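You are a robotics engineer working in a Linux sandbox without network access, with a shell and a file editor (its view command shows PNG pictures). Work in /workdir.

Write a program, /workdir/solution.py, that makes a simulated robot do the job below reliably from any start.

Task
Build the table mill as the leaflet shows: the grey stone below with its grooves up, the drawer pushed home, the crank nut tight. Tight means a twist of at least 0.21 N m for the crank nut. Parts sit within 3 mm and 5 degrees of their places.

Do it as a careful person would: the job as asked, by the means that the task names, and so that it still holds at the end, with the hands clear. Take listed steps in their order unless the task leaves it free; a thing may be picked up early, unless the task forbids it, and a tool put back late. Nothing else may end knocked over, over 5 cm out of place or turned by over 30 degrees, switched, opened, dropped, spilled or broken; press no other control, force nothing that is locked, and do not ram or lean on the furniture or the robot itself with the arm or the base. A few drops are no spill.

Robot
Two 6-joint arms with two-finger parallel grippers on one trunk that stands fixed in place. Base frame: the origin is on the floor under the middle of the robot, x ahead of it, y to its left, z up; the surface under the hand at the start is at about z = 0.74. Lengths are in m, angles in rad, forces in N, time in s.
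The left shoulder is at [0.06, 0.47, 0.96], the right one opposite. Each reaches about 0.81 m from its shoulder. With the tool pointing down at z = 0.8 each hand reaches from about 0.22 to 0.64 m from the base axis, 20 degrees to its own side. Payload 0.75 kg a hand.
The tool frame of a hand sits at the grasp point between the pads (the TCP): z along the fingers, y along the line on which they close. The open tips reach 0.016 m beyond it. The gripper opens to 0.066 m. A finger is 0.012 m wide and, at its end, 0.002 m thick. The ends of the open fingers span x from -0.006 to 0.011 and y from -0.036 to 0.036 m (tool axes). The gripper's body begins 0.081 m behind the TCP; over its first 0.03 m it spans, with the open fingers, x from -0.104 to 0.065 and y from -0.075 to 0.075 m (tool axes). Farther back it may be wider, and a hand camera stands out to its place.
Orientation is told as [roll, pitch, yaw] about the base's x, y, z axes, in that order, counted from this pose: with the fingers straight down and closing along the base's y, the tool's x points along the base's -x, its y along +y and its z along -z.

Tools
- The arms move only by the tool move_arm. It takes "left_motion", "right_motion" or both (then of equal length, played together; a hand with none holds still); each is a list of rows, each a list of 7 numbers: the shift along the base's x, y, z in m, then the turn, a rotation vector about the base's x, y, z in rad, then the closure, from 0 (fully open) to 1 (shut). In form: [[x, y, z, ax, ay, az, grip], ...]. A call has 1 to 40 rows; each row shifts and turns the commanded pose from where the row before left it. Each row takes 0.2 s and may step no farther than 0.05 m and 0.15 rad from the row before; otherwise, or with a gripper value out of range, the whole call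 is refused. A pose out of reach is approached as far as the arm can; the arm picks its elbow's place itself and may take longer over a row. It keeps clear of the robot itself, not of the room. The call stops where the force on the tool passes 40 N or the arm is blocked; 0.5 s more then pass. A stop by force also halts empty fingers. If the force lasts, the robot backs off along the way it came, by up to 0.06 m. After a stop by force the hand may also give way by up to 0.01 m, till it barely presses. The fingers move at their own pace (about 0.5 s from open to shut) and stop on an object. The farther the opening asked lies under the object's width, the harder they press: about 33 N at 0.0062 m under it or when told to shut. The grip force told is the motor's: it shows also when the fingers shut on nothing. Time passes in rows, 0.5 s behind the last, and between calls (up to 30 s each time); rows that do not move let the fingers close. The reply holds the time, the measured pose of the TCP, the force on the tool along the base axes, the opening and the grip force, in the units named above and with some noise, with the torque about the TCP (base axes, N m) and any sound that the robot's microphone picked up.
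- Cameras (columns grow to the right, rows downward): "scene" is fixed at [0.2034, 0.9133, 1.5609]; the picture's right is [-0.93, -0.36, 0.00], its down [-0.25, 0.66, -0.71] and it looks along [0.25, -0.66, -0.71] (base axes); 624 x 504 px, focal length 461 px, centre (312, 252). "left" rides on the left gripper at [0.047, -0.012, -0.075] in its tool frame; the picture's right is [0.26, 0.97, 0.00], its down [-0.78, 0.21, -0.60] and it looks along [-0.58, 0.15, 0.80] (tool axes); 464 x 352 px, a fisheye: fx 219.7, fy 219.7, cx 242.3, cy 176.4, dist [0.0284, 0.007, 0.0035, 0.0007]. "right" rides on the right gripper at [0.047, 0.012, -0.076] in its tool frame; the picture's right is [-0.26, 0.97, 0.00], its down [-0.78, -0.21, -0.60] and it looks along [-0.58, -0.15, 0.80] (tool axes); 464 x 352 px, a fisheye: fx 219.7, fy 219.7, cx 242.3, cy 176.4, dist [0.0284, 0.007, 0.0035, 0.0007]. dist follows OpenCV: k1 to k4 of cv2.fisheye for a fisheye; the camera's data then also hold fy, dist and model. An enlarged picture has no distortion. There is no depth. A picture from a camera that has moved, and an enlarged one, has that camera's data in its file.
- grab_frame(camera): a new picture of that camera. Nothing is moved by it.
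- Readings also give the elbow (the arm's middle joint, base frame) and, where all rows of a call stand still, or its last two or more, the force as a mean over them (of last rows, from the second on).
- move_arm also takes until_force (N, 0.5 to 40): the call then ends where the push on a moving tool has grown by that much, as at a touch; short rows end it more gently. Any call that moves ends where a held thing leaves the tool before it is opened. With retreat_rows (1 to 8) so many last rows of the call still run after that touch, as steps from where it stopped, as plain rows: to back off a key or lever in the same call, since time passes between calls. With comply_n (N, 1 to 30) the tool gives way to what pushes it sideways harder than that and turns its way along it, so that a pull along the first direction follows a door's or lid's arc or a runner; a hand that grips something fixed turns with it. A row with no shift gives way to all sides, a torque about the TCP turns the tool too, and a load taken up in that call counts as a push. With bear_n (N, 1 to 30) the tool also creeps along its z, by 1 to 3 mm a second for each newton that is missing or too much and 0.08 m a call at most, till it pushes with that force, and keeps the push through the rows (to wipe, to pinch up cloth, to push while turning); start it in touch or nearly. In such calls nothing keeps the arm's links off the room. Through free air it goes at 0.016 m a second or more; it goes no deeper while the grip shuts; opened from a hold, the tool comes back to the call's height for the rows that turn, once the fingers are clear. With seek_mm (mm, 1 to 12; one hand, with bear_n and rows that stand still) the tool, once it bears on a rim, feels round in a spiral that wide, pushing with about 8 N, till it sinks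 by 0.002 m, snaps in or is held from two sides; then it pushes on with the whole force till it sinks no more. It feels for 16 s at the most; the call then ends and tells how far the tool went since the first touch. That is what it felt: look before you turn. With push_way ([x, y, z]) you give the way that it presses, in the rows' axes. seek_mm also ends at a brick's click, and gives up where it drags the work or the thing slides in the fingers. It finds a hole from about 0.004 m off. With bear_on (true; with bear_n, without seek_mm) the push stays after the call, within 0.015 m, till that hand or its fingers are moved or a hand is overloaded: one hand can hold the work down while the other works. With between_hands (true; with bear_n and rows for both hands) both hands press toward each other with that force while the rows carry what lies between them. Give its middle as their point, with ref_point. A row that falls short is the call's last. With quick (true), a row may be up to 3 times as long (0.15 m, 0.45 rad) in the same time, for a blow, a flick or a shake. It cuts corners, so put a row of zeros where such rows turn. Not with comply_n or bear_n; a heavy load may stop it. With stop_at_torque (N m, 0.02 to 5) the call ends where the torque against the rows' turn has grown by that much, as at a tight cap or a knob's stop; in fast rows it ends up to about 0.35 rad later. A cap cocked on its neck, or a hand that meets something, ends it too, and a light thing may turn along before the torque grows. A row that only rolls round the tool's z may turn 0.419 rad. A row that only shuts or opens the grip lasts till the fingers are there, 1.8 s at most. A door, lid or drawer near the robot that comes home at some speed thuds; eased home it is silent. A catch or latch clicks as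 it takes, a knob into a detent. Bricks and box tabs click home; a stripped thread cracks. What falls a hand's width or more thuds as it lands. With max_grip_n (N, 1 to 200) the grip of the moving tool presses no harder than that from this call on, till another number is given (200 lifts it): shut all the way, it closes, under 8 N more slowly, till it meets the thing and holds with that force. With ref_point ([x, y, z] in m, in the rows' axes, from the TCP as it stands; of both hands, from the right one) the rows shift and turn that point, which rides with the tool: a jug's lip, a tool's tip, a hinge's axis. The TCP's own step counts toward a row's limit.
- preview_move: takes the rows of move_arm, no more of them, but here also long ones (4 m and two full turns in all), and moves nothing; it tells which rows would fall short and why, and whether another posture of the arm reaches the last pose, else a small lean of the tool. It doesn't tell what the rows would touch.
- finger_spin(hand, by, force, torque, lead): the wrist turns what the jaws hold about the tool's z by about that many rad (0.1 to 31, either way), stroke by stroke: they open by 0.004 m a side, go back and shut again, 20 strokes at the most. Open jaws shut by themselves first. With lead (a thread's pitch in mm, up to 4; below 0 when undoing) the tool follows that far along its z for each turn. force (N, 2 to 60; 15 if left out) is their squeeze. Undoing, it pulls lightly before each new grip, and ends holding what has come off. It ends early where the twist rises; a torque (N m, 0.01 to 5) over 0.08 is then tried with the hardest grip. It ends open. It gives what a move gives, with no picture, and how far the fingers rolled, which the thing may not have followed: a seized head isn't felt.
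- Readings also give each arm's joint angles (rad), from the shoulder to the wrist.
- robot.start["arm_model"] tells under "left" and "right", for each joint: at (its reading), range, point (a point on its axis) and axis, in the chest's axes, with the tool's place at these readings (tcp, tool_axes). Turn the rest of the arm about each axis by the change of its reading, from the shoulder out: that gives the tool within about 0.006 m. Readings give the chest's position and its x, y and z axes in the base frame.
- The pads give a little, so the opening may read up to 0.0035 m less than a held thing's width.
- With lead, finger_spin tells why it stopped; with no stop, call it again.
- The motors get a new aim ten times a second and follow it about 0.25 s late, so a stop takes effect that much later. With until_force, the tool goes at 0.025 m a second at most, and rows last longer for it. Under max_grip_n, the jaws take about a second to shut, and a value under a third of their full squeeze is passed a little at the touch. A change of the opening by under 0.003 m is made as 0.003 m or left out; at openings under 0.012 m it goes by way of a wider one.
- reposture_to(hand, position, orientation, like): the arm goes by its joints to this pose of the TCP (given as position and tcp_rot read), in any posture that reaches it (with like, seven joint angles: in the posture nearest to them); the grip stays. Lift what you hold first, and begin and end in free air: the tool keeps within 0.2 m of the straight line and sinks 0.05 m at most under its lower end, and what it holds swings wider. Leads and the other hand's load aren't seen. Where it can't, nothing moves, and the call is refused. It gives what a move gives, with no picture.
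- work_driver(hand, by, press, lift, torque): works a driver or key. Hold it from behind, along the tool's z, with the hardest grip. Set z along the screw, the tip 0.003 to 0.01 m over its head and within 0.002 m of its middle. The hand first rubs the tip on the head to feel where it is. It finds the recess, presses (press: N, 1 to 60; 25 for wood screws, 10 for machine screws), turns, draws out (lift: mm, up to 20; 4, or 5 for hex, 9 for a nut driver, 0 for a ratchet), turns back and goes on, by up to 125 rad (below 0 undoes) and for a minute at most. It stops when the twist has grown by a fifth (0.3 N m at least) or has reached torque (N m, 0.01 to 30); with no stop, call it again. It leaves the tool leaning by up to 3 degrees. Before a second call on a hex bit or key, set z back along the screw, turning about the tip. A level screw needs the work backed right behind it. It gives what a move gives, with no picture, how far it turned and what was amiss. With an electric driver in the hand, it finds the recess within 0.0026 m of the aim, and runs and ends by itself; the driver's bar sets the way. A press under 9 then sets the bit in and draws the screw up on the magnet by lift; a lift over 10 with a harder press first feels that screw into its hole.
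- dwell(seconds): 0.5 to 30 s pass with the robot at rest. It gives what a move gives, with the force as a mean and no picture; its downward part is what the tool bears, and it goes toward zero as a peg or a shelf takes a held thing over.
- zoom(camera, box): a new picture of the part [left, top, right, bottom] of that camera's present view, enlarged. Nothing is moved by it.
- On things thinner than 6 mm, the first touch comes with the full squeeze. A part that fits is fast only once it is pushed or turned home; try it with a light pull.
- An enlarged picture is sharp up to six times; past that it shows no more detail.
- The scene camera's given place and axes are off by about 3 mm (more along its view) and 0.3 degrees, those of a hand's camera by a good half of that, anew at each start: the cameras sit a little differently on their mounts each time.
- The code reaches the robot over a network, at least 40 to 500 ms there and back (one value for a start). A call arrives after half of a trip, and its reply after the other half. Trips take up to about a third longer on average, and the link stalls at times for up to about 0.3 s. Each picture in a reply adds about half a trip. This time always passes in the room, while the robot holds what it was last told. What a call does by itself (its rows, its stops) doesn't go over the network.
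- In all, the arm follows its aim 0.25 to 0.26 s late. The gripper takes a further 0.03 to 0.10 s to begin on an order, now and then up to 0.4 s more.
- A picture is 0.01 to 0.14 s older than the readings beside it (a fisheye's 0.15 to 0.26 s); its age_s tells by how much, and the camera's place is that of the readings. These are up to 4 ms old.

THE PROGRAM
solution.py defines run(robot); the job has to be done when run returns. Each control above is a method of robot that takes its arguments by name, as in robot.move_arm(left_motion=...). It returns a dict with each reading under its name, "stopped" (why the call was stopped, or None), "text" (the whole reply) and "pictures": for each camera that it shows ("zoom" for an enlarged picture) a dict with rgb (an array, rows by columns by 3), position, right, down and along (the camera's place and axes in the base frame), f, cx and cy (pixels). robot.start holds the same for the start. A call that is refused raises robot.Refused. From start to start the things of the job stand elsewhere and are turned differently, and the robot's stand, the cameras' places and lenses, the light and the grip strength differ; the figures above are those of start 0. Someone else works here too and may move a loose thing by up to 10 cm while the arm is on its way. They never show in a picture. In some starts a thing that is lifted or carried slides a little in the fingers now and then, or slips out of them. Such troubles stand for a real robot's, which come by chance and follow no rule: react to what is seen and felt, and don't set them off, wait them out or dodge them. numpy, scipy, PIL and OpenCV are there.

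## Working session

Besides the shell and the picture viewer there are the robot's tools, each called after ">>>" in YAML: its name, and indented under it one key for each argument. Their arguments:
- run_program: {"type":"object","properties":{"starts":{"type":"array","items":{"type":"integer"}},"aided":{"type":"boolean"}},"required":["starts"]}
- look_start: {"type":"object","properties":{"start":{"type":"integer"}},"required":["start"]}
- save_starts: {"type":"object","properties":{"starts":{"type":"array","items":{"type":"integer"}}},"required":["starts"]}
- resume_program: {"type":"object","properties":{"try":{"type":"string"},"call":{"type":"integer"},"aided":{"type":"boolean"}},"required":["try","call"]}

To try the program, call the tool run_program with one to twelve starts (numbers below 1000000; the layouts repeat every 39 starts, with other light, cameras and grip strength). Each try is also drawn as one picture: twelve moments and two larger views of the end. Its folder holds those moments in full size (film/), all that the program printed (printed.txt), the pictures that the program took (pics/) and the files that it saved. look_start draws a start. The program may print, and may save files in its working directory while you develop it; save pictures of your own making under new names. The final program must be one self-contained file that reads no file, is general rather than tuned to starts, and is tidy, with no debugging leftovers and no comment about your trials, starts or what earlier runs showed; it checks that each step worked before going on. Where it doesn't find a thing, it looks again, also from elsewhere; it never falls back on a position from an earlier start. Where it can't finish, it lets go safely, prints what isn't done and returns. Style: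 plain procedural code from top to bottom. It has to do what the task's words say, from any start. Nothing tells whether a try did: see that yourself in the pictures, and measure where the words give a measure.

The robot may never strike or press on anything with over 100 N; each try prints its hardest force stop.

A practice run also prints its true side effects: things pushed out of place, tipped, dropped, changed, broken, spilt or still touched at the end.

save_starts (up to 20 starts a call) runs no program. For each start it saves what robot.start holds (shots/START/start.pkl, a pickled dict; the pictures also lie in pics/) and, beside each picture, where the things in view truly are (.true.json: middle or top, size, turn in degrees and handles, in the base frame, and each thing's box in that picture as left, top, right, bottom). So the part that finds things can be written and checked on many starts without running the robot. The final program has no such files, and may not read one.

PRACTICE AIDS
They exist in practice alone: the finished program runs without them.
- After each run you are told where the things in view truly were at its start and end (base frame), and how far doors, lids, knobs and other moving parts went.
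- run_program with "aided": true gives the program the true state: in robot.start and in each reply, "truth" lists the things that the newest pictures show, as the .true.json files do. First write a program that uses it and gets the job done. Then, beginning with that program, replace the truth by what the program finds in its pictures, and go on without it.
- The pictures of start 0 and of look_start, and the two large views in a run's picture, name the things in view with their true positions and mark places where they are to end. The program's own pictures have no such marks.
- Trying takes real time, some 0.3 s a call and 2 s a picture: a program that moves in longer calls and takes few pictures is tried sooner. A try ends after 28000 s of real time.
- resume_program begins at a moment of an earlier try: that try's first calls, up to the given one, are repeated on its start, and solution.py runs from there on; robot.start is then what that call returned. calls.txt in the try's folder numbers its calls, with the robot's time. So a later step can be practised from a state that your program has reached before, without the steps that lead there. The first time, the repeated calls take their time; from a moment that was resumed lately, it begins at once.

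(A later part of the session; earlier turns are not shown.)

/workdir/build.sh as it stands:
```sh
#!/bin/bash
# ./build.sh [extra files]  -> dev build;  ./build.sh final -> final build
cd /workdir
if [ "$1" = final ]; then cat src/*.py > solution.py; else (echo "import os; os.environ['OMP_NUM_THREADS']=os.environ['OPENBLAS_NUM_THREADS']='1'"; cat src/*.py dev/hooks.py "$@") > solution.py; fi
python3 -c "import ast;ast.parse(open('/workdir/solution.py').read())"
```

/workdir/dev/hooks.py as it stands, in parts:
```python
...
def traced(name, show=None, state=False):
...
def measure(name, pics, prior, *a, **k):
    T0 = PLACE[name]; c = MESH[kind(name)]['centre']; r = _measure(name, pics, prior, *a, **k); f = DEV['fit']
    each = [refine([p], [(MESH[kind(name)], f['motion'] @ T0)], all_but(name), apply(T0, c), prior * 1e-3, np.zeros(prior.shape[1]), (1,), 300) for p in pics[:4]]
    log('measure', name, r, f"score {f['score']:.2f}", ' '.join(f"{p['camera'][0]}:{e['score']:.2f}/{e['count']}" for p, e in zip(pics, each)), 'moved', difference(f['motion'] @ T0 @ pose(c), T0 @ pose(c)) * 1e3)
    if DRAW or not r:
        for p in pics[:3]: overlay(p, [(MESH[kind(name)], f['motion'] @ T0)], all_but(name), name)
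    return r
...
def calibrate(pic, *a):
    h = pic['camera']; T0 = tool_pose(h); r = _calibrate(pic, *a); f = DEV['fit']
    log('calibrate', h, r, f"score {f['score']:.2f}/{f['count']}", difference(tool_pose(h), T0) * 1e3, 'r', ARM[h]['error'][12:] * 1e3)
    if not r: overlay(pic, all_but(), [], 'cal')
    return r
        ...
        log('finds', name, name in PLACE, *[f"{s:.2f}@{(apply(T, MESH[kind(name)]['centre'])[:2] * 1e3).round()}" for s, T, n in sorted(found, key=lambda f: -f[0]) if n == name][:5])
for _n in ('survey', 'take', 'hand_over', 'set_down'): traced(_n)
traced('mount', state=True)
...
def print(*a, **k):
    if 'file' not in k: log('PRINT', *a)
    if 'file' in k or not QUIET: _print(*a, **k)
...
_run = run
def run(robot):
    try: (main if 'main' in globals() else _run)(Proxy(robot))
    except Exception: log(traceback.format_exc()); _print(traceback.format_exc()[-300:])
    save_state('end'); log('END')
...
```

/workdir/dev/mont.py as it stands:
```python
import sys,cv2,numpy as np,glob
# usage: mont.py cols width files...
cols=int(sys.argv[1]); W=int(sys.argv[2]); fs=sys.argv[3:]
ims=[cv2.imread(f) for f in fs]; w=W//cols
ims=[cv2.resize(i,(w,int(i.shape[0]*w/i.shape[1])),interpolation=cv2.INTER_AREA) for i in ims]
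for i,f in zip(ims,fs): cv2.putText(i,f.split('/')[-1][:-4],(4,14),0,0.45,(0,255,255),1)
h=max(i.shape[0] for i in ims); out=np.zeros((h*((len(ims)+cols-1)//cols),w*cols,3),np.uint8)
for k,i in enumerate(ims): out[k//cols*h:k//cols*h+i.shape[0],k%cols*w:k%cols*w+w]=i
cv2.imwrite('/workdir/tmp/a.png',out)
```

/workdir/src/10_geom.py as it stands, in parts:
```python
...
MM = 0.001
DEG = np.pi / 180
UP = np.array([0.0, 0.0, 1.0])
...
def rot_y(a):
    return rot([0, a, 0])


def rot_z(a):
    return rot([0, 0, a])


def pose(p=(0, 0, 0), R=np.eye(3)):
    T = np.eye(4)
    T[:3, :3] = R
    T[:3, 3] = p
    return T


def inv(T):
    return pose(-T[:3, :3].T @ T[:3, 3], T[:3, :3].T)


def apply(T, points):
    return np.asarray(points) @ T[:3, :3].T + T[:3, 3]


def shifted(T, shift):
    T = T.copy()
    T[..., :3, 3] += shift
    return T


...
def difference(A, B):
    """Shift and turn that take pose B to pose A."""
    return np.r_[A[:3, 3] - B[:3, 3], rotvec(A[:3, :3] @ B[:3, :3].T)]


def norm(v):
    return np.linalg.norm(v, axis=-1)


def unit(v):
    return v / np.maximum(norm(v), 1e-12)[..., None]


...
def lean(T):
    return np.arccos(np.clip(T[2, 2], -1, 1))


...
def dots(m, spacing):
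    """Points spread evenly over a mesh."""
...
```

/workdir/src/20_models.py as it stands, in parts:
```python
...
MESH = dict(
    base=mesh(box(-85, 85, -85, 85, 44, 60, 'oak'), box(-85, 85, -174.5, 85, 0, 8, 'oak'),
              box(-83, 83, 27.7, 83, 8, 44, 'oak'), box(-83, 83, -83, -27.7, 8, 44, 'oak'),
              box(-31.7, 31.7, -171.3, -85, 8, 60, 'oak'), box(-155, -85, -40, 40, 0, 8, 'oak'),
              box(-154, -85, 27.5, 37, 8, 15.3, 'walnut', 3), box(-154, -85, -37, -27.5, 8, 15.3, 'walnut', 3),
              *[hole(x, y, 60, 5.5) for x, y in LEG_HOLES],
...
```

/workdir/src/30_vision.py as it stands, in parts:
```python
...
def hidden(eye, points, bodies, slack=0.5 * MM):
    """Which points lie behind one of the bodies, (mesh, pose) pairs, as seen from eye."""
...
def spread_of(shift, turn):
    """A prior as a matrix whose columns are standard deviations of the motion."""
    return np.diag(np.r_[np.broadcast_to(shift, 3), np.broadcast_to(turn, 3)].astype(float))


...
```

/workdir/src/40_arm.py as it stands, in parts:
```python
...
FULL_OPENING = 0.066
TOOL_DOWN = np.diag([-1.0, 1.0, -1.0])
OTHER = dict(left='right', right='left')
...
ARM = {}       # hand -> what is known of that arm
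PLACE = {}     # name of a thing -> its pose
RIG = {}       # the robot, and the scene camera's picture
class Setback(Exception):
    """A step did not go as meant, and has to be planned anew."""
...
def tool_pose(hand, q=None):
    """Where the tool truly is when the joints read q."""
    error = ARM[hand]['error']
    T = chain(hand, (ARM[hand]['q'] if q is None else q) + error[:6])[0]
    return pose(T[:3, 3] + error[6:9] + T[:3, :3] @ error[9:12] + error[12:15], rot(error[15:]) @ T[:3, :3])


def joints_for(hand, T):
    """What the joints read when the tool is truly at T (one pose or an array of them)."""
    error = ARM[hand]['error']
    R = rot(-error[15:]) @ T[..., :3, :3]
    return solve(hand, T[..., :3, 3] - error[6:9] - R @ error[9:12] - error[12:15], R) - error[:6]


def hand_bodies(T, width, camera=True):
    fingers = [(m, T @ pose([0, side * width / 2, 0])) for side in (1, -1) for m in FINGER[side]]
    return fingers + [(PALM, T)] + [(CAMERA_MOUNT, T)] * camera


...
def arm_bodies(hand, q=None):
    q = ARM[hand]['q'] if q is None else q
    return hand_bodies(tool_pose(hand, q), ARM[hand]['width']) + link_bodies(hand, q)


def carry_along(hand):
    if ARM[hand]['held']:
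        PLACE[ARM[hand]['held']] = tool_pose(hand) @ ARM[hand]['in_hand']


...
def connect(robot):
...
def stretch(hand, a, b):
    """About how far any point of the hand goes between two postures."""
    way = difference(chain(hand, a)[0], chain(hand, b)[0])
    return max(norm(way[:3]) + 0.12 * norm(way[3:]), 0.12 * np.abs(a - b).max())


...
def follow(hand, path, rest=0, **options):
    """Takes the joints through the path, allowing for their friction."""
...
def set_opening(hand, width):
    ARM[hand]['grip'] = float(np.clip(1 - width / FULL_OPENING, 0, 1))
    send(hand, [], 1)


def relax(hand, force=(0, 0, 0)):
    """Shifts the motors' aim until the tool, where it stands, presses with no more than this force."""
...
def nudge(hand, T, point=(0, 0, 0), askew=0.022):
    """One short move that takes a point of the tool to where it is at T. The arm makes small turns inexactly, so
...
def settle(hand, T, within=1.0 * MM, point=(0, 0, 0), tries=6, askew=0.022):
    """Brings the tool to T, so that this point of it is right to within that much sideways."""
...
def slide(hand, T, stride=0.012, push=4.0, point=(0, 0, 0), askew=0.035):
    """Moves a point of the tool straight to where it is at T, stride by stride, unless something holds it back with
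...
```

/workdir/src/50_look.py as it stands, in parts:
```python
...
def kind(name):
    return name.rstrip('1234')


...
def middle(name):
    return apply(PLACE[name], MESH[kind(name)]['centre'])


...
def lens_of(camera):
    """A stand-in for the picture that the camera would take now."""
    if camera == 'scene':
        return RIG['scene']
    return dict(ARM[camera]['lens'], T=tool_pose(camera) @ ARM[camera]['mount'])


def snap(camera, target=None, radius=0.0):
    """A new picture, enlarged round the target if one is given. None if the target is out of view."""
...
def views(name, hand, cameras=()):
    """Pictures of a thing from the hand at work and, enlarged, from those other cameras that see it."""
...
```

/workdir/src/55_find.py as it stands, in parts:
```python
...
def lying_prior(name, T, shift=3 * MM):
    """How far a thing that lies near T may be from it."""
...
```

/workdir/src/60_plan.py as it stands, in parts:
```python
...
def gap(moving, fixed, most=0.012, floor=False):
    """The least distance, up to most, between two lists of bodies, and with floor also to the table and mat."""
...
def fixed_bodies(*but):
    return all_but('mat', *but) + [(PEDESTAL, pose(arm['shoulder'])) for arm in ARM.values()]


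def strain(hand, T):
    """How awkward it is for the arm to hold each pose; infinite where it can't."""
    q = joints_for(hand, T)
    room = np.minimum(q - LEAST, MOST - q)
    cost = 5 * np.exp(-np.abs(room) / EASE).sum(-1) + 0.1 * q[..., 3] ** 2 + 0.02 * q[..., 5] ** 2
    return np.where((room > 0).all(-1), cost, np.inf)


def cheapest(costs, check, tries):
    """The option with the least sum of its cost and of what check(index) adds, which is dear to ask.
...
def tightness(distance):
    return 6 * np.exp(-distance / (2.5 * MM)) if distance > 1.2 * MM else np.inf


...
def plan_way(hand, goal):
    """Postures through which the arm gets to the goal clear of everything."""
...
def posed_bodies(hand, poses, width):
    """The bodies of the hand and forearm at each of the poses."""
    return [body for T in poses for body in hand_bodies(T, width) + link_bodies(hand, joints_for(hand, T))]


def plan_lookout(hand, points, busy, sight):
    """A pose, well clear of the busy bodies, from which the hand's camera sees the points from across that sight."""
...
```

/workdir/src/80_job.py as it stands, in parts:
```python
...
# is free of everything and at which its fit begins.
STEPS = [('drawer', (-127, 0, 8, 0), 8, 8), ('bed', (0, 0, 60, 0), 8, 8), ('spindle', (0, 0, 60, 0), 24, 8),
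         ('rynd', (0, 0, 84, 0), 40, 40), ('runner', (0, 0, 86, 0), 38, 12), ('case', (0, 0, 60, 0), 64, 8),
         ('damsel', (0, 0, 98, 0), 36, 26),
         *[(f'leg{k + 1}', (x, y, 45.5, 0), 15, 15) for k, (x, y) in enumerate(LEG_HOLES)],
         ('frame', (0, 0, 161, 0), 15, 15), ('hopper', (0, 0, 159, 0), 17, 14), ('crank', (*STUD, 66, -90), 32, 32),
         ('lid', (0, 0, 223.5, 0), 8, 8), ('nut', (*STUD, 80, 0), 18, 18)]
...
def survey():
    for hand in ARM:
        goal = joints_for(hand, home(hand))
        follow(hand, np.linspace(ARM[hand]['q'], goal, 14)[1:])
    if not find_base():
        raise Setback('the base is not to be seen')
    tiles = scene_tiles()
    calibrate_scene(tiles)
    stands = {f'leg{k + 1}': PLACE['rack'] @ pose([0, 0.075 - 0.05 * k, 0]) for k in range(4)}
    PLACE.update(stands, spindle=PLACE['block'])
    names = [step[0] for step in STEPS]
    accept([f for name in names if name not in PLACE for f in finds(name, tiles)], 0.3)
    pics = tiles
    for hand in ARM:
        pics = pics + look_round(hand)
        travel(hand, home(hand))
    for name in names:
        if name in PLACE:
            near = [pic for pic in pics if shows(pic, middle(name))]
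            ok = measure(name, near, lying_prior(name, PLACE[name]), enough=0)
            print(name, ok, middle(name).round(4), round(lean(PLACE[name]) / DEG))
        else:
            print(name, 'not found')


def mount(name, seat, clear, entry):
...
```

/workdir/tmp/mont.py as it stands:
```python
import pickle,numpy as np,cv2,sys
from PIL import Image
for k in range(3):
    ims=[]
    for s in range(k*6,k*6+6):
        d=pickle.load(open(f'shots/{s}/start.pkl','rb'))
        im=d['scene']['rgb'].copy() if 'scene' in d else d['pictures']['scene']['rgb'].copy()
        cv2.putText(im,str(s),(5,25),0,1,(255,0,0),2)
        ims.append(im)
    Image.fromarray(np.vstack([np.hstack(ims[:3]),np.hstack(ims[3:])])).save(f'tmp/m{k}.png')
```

```bash
cd /workdir
cat > src/70_act.py <<'E'


# ---------------------------------------------------------------- taking and setting down

TIPS = np.array([2.5, 0, 10]) * MM      # between the fingertips, in the tool's frame


def travel(hand, T):
    """Takes the tool to T through free air."""
    at, path = ARM[hand]['q'], []
    for q in plan_way(hand, joints_for(hand, T)):
        shares = np.linspace(0, 1, int(stretch(hand, at, q) / (0.022 if ARM[hand]['held'] else 0.03)) + 3)[1:]
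        path += [at + (q - at) * s * s * (3 - 2 * s) for s in shares]
        at = q
    follow(hand, path, 1)


def sees(hand, points, busy, sight):
    """Whether the hand's camera has a good view of the points from where it is, and from across that sight."""
    T = lens_of(hand)['T']
    look = points.mean(0) - T[:3, 3]
    covered = hidden(T[:3, 3], points, fixed_bodies() + busy + hand_bodies(tool_pose(hand), FULL_OPENING, False))
    return unit(look) @ T[:3, 2] > 0.85 and norm(look) < 0.42 and abs(unit(look) @ sight) < 0.75 and covered.mean() < 0.3


def stand_by(hand, busy, points=None, sight=UP):
    """Gets the idle hand out of the way of the busy bodies, to where it sees the points if there are any."""
    if gap(arm_bodies(hand), busy, 0.045) == 0.045 and (points is None or sees(hand, points, busy, sight)):
        return
    T = plan_lookout(hand, apply(PLACE['base'], [[0, 0, 0.25]]) if points is None else points, busy, sight)
    ARM[hand]['grip'] = 0.0
    travel(hand, home(hand) if T is None else T)


def home(hand):
    side = 1 if hand == 'left' else -1
    return pose([0.1, 0.17 * side, 1.13], rot_z(-1.4 * side) @ TOOL_DOWN)


def grip_prior(hand):
    """How far a held part may have shifted between the fingers."""
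    return np.kron(np.eye(2), tool_pose(hand)[:3, :3]) @ spread_of([2 * MM, 1 * MM, 2 * MM], [0.025, 0.05, 0.03])


def check_hold(hand, cameras=(), scale=1.0):
    """Sees how the part sits in the hand."""
    name = ARM[hand]['held']
    if ARM[hand]['width'] > ARM[hand]['held_width'] - 4.5 * MM:
        pics = views(name, hand, cameras)
        for widen in (scale, 4):
            if measure(name, pics, grip_prior(hand) * widen, apply(tool_pose(hand), TIPS)):
                return
    raise Setback(f'the {kind(name)} is not in the hand as it should be')


def close_on(name, taking, prior):
    """Brings the open hand from nearby round the part, guided by its camera, and shuts it."""
    hand, arm, away = taking['hand'], ARM[taking['hand']], taking['away']
    arm['grip'] = float(max(0, 1 - taking['opening'] / FULL_OPENING))
    planned = PLACE[name]
    travel(hand, shifted(planned @ taking['G'], away))
    if not measure(name, views(name, hand, ['scene']), prior):
        if not any(a['held'] == name for a in ARM.values()):
            RIG['last seen'][name] = PLACE.pop(name)
        raise Setback(f'the {kind(name)} is not where it was')
    moved = difference(PLACE[name], planned)
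    if norm(moved[:3]) > 0.012 or norm(moved[3:]) > 0.2:
        raise Setback(f'the {kind(name)} has moved')
    settle(hand, shifted(PLACE[name] @ taking['G'], 0.9 * away), 3 * MM, TIPS, 3, 0.016)
    left = slide(hand, shifted(PLACE[name] @ taking['G'], 0.4 * away), 0.015, point=TIPS)
    measure(name, views(name, hand), prior / 2)
    T = PLACE[name] @ taking['G']
    settle(hand, shifted(T, 0.35 * away), 1.8 * MM, TIPS, 3, 0.035)
    if left > 4 * MM or slide(hand, T, 0.007, point=TIPS, askew=0.05) > 3 * MM:
        slide(hand, shifted(T, away), 0.02)
        raise Setback(f'the {hand} hand met something on its way to the {kind(name)}')
    settle(hand, T, 1.2 * MM, TIPS, 3, 0.05)
    in_hand = inv(tool_pose(hand)) @ PLACE[name]
    set_opening(hand, 0)
    if abs(arm['width'] - taking['width']) > 5 * MM:
        let_go(hand, taking['opening'], away)
        raise Setback(f'the {hand} hand missed the {kind(name)}')
    in_hand[1, 3] = inv(taking['G'])[1, 3]
    return in_hand


def hold(hand, name, in_hand):
    ARM[hand].update(held=name, in_hand=in_hand, held_width=ARM[hand]['width'])
    carry_along(hand)


def let_go(hand, opening, away):
    relax(hand)
    T = tool_pose(hand)
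    ARM[hand]['held'] = None
    set_opening(hand, opening)
    slide(hand, shifted(T, 0.3 * away), 0.007, point=TIPS, askew=0.06)
    slide(hand, shifted(T, away), 0.018, point=TIPS, askew=0.06)


def take(name, taking):
    hand = taking['hand']
    T = PLACE[name] @ taking['G']
    stand_by(OTHER[hand], posed_bodies(hand, [T, shifted(T, taking['away'])], taking['opening']))
    hold(hand, name, close_on(name, taking, lying_prior(name, PLACE[name])))
    slide(hand, shifted(tool_pose(hand), 0.045 * UP), 0.012, 25, ARM[hand]['in_hand'][:3, 3], 0.06)
    check_hold(hand, ['scene'])


def hand_over(giver, plan):
    name, taker = ARM[giver]['held'], OTHER[giver]
    part = MESH[kind(name)], plan['tool'] @ ARM[giver]['in_hand']
    stand_by(taker, posed_bodies(giver, [plan['tool']], FULL_OPENING) + [part])
    travel(giver, plan['tool'])
    settle(giver, plan['tool'], 4 * MM, tries=2, askew=0.04)
    check_hold(giver, ['scene'])
    in_hand = close_on(name, plan['taking'], spread_of(2.5 * MM, 0.025))
    ARM[giver]['held'] = None
    hold(taker, name, in_hand)
    let_go(giver, plan['opening'], plan['away'])
    check_hold(taker, [giver])


def set_down(hand, plan, clear, entry):
    """Lowers the held part onto its seat. From clear upward it is free of everything, and at entry its fit begins."""
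    arm, name, seat = ARM[hand], ARM[hand]['held'], plan['seat']
    m, cameras = MESH[kind(name)], [OTHER[hand], 'scene']

    def tool_at(height, aside=0):
        return shifted(seat, height * UP + aside) @ inv(arm['in_hand'])

    def foot():
        return arm['in_hand'][:3, 3]

    busy = posed_bodies(hand, [tool_at(0), tool_at(clear + 0.03), shifted(tool_at(0), plan['away'])], plan['opening'])
    stand_by(OTHER[hand], busy, apply(shifted(seat, entry * UP), dots(m, 0.012)),
             unit(apply(seat, m['centre']) - apply(tool_at(0), arm['mount'][:3, 3])))
    travel(hand, tool_at(clear + 0.03))
    check_hold(hand, cameras)
    settle(hand, tool_at(clear + 0.022), 2.5 * MM, foot(), 4, 0.014)
    slide(hand, tool_at(entry + 12 * MM), 0.01, point=foot())
    for attempt in range(7):
        check_hold(hand, cameras, 0.5)
        aside = rot_z(2.4 * attempt)[:, 0] * (attempt > 1) * 1.5 * MM
        settle(hand, tool_at(entry + 9 * MM, aside), 2 * MM, foot(), 3, 0.025)
        slide(hand, tool_at(entry + 3 * MM, aside), 0.004, point=foot(), askew=0.05)
        settle(hand, tool_at(entry + 2 * MM, aside), 1.1 * MM, foot(), 3, 0.05)
        slide(hand, tool_at(-DEEPER.get(kind(name), 1.5) * MM, aside), 0.005, point=foot(), askew=0.08)
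        check_hold(hand, cameras)
        off = difference(PLACE[name], seat)
        print(name, 'on seat', (off * 1e3).round(1))
        if off[2] < max(entry - 5 * MM, 2.5 * MM):
            break
        relax(hand)
        slide(hand, tool_at(entry + 14 * MM), 0.008, 10, foot())
    else:
        raise Setback(f'the {kind(name)} does not go onto its seat')
    let_go(hand, plan['opening'], plan['away'])
    ok = measure(name, views(name, hand, cameras), spread_of([2 * MM, 2 * MM, 5 * MM], 0.03))
    print(name, 'let go', ok, (difference(PLACE[name], seat) * 1e3).round(1))


DEEPER = dict(rynd=8, runner=8, damsel=20, leg=6, frame=6, hopper=6, lid=6, crank=6, nut=3)


def push_drawer():
    """Pushes the drawer home with the fingertips on either side of its knob."""
    opening, ahead = 0.026, PLACE['base'][:3, 0]
    front = apply(PLACE['drawer'], np.array([-25.2, 0, 20]) * MM)
    way = (apply(PLACE['base'], [DRAWER_HOME, 0, 0]) - PLACE['drawer'][:3, 3]) @ ahead
    hands, others = list(ARM), fixed_bodies('drawer')
    turns = [PLACE['base'][:3, :3] @ rot_y(-tilt * DEG) @ TOOL_DOWN @ rot_z(roll) for tilt in (40, 48, 56, 64)
             for roll in (0, np.pi)]
    corners = [max(np.array([[-1.6, 0, 16], [8.5, 0, 16]]) * MM, key=lambda p: R @ p @ ahead) for R in turns]
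    tools = np.array([pose(front - R @ p, R) for R, p in zip(turns, corners)])
    stages = [shifted(tools, along * ahead + up * UP) for along, up in ((-0.03, 0.02), (0, 0), (way, 0))]

    def check(h, k):
        room = min(gap(posed_bodies(hands[h], [T[k]], opening), others, floor=True) for T in stages)
        return tightness(room), (hands[h], k)

    costs = np.array([np.max([strain(hand, T) for T in stages], 0) for hand in hands])
    hand, k = cheapest(costs, check, 16)[1]
    stand_by(OTHER[hand], posed_bodies(hand, [T[k] for T in stages], opening),
             apply(PLACE['drawer'], dots(MESH['drawer'], 0.012)), ahead)
    ARM[hand]['grip'] = 1 - opening / FULL_OPENING
    travel(hand, stages[0][k])
    calibrate(snap(hand))
    settle(hand, shifted(tools[k], -0.02 * ahead), 2 * MM, corners[k], 4)
    slide(hand, shifted(tools[k], -0.004 * ahead), 0.008, point=corners[k])
    left = slide(hand, shifted(tools[k], (way + 0.012) * ahead), 0.008, 25, corners[k], 0.1)
    print('drawer pushed', round(left * 1e3, 1), ARM[hand]['wrench'])
    PLACE['drawer'] = shifted(PLACE['drawer'], (way + 0.012 - left) * ahead)
    T = tool_pose(hand)
    relax(hand)
    slide(hand, shifted(T, -0.035 * ahead + 0.015 * UP), 0.015, point=corners[k], askew=0.1)
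    ok = measure('drawer', views('drawer', hand, [OTHER[hand], 'scene']), spread_of([5 * MM, 1 * MM, 0.5 * MM], 0.01))
    print('drawer', ok, (inv(PLACE['base']) @ PLACE['drawer'])[:3, 3] * 1e3)


DRAWER_HOME = -0.059
E
python3 - <<'E'
s=open('/workdir/src/80_job.py').read()
s=s.replace("('spindle', (0, 0, 60, 0), 24, 8)","('spindle', (0, 0, 44, 0), 40, 24)").replace("('rynd', (0, 0, 84, 0), 40, 40), ('runner', (0, 0, 86, 0), 38, 12)","('rynd', (0, 0, 84, 0), 24, 24), ('runner', (0, 0, 86, 0), 22, 12)").replace("('damsel', (0, 0, 98, 0), 36, 26)","('damsel', (0, 0, 98, 0), 36, 10)")
a=s.index('def run(robot)')
s=s[:a]+'''def seat_of(name, x, y, z, yaw):
    """Where the part is to sit, given where those that bear it have come to stand."""
    seat = PLACE['base'] @ pose(np.array([x, y, z]) * MM, rot_z(yaw * DEG))
    bearers = dict(rynd=[('spindle', 64)], runner=[('rynd', 0)], damsel=[('spindle', 64)], lid=[('hopper', 72)],
                   frame=[(f'leg{k + 1}', 130) for k in range(4)], hopper=[('frame', 0)]).get(name)
    if bearers:
        seat[:2, 3] = np.mean([apply(PLACE[other], height * MM * UP) for other, height in bearers], 0)[:2]
    return seat


def build(steps):
    for name, where, clear, entry in steps:
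        for attempt in range(3):
            try:
                mount(name, seat_of(name, *where), clear * MM, entry * MM)
                break
            except Setback as setback:
                print(setback)
        else:
            return
        if name == 'drawer':
            push_drawer()


def run(robot):
    connect(robot)
    RIG['last seen'] = {}
    survey()
    build(STEPS)
'''
s=s.replace("""            print(name, ok, middle(name).round(4), round(lean(PLACE[name]) / DEG))
""","")
open('/workdir/src/80_job.py','w').write(s)
s=open('/workdir/dev/hooks.py').read()
s=s.replace("for _n in ('survey', 'take', 'hand_over', 'set_down'): traced(_n)","for _n in ('survey', 'take', 'hand_over', 'set_down', 'push_drawer'): traced(_n, state=_n != 'survey')")
open('/workdir/dev/hooks.py','w').write(s)
E
./build.sh
```

```text
(no output)
```

>>> run_program:
  starts: [0,5]

```text
start 0: the program ran to its end; ended at 158 s after 82 calls; force stops 0; side effects: none; picture: runs/020_start0/film.png
truly, at the start (base frame, m): flour drawer middle [0.305, -0.043, 0.768], turned 116.0 degrees; bed stone middle [0.597, 0.356, 0.764], turned -52.0 degrees; mill spindle middle [0.35, 0.52, 0.784], turned -90.0 degrees; iron rynd middle [0.296, 0.436, 0.759], turned 98.0 degrees; runner stone middle [0.424, 0.34, 0.767], turned 158.0 degrees; stone case middle [0.54, 0.53, 0.789], turned -103.0 degrees; brass damsel middle [0.393, 0.47, 0.779], turned 149.0 degrees; turned leg middle [0.35, -0.165, 0.817], turned -90.0 degrees; turned leg middle [0.35, -0.215, 0.817], turned -90.0 degrees; turned leg middle [0.35, -0.265, 0.817], turned -90.0 degrees; turned leg middle [0.35, -0.315, 0.817], turned -90.0 degrees; hopper frame middle [0.521,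 -0.32, 0.758], turned 8.0 degrees; mill hopper middle [0.627, -0.109, 0.788], turned -151.0 degrees; hopper lid middle [0.455, -0.075, 0.767], turned -90.0 degrees; crank handle middle [0.292, 0.558, 0.775], turned 65.0 degrees; crank nut middle [0.36, 0.025, 0.761], turned -90.0 degrees
truly, at the end (base frame, m): flour drawer middle [0.398, 0.155, 0.776], turned -90.0 degrees; bed stone middle [0.597, 0.356, 0.764], turned -52.0 degrees; mill spindle middle [0.35, 0.52, 0.784], turned -90.0 degrees; iron rynd middle [0.296, 0.436, 0.759], turned 98.0 degrees; runner stone middle [0.424, 0.34, 0.767], turned 158.0 degrees; stone case middle [0.54, 0.53, 0.789], turned -103.0 degrees; brass damsel middle [0.393, 0.47, 0.779], turned 149.0 degrees; turned leg middle [0.35, -0.165, 0.817], turned -90.0 degrees; turned leg middle [0.35, -0.215, 0.817], turned -90.0 degrees; turned leg middle [0.35, -0.265, 0.817], turned -90.0 degrees; turned leg middle [0.35, -0.315, 0.817], turned -90.0 degrees; hopper frame middle [0.521, -0.32, 0.758], turned 7.0 degrees; mill hopper middle [0.627, -0.109, 0.788], turned -151.0 degrees; hopper lid middle [0.455, -0.075, 0.767], turned -90.0 degrees; crank handle middle [0.292, 0.558, 0.775], turned 65.0 degrees; crank nut middle [0.36, 0.025, 0.761], turned -90.0 degrees
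line 1740, in build
    push_drawer()
    ~~~~~~~~~~~^^
  File "solution.py", line 1775, in g
    try: r = f(*a, **k)
             ~^^^^^^^^^
  File "solution.py", line 1620, in push_drawer
    hand, k = cheapest(costs, check, 16)[1]
    ^^^^^^^
TypeError: cannot unpack non-iterable NoneType object

start 5: the program ran to its end; ended at 107 s after 53 calls; force stops 0; side effects: quern drawer is still touched; picture: runs/020_start5/film.png
truly, at the start (base frame, m): flour drawer middle [0.325, -0.1, 0.768], turned 63.0 degrees; bed stone middle [0.604, 0.335, 0.764], turned 177.0 degrees; mill spindle middle [0.35, 0.52, 0.784], turned -90.0 degrees; iron rynd middle [0.298, 0.461, 0.759], turned 35.0 degrees; runner stone middle [0.415, 0.335, 0.767], turned -90.0 degrees; stone case middle [0.581, 0.513, 0.789], turned -150.0 degrees; brass damsel middle [0.293, 0.537, 0.779], turned 122.0 degrees; turned leg middle [0.35, -0.165, 0.817], turned -90.0 degrees; turned leg middle [0.35, -0.215, 0.817], turned -90.0 degrees; turned leg middle [0.35, -0.265, 0.817], turned -90.0 degrees; turned leg middle [0.35, -0.315, 0.817], turned -90.0 degrees; hopper frame middle [0.542, -0.264, 0.758], turned -176.0 degrees; mill hopper middle [0.565, -0.105, 0.788], turned -90.0 degrees; hopper lid middle [0.455, -0.075, 0.767], turned -90.0 degrees; crank handle middle [0.316, 0.336, 0.775], turned -90.0 degrees; crank nut middle [0.36, 0.025, 0.761], turned -90.0 degrees
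truly, at the end (base frame, m): flour drawer middle [0.326, -0.101, 0.814], turned 63.0 degrees; bed stone middle [0.604, 0.335, 0.764], turned 177.0 degrees; mill spindle middle [0.35, 0.52, 0.784], turned -90.0 degrees; iron rynd middle [0.298, 0.461, 0.759], turned 35.0 degrees; runner stone middle [0.415, 0.335, 0.767], turned -90.0 degrees; stone case middle [0.581, 0.513, 0.789], turned -150.0 degrees; brass damsel middle [0.293, 0.537, 0.779], turned 122.0 degrees; turned leg middle [0.35, -0.165, 0.817], turned -90.0 degrees; turned leg middle [0.35, -0.215, 0.817], turned -90.0 degrees; turned leg middle [0.35, -0.265, 0.817], turned -90.0 degrees; turned leg middle [0.35, -0.315, 0.817], turned -90.0 degrees; hopper frame middle [0.542, -0.264, 0.758], turned -176.0 degrees; mill hopper middle [0.565, -0.105, 0.788], turned -90.0 degrees; hopper lid middle [0.455, -0.075, 0.767], turned -90.0 degrees; crank handle middle [0.316, 0.336, 0.775], turned -90.0 degrees; crank nut middle [0.36, 0.025, 0.761], turned -90.0 degrees
```

```bash
cd /workdir && wc -l src/*.py dev/*.py && ls runs | tail -8
```

```text
   175 src/10_geom.py
   109 src/20_models.py
   208 src/30_vision.py
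   246 src/40_arm.py
   125 src/50_look.py
   171 src/55_find.py
   402 src/60_plan.py
   201 src/70_act.py
   109 src/80_job.py
    28 dev/e1.py
    22 dev/e2.py
    19 dev/e3.py
     1 dev/env.py
     2 dev/env2.py
   102 dev/hooks.py
    59 dev/lib0.py
    21 dev/mock.py
    61 dev/models0.py
     9 dev/mont.py
    66 dev/photo.py
    20 dev/tools.py
  2156 total
014_start0
015_start0
016_start0
017_start0
018_start0
019_start0
020_start0
020_start5
```

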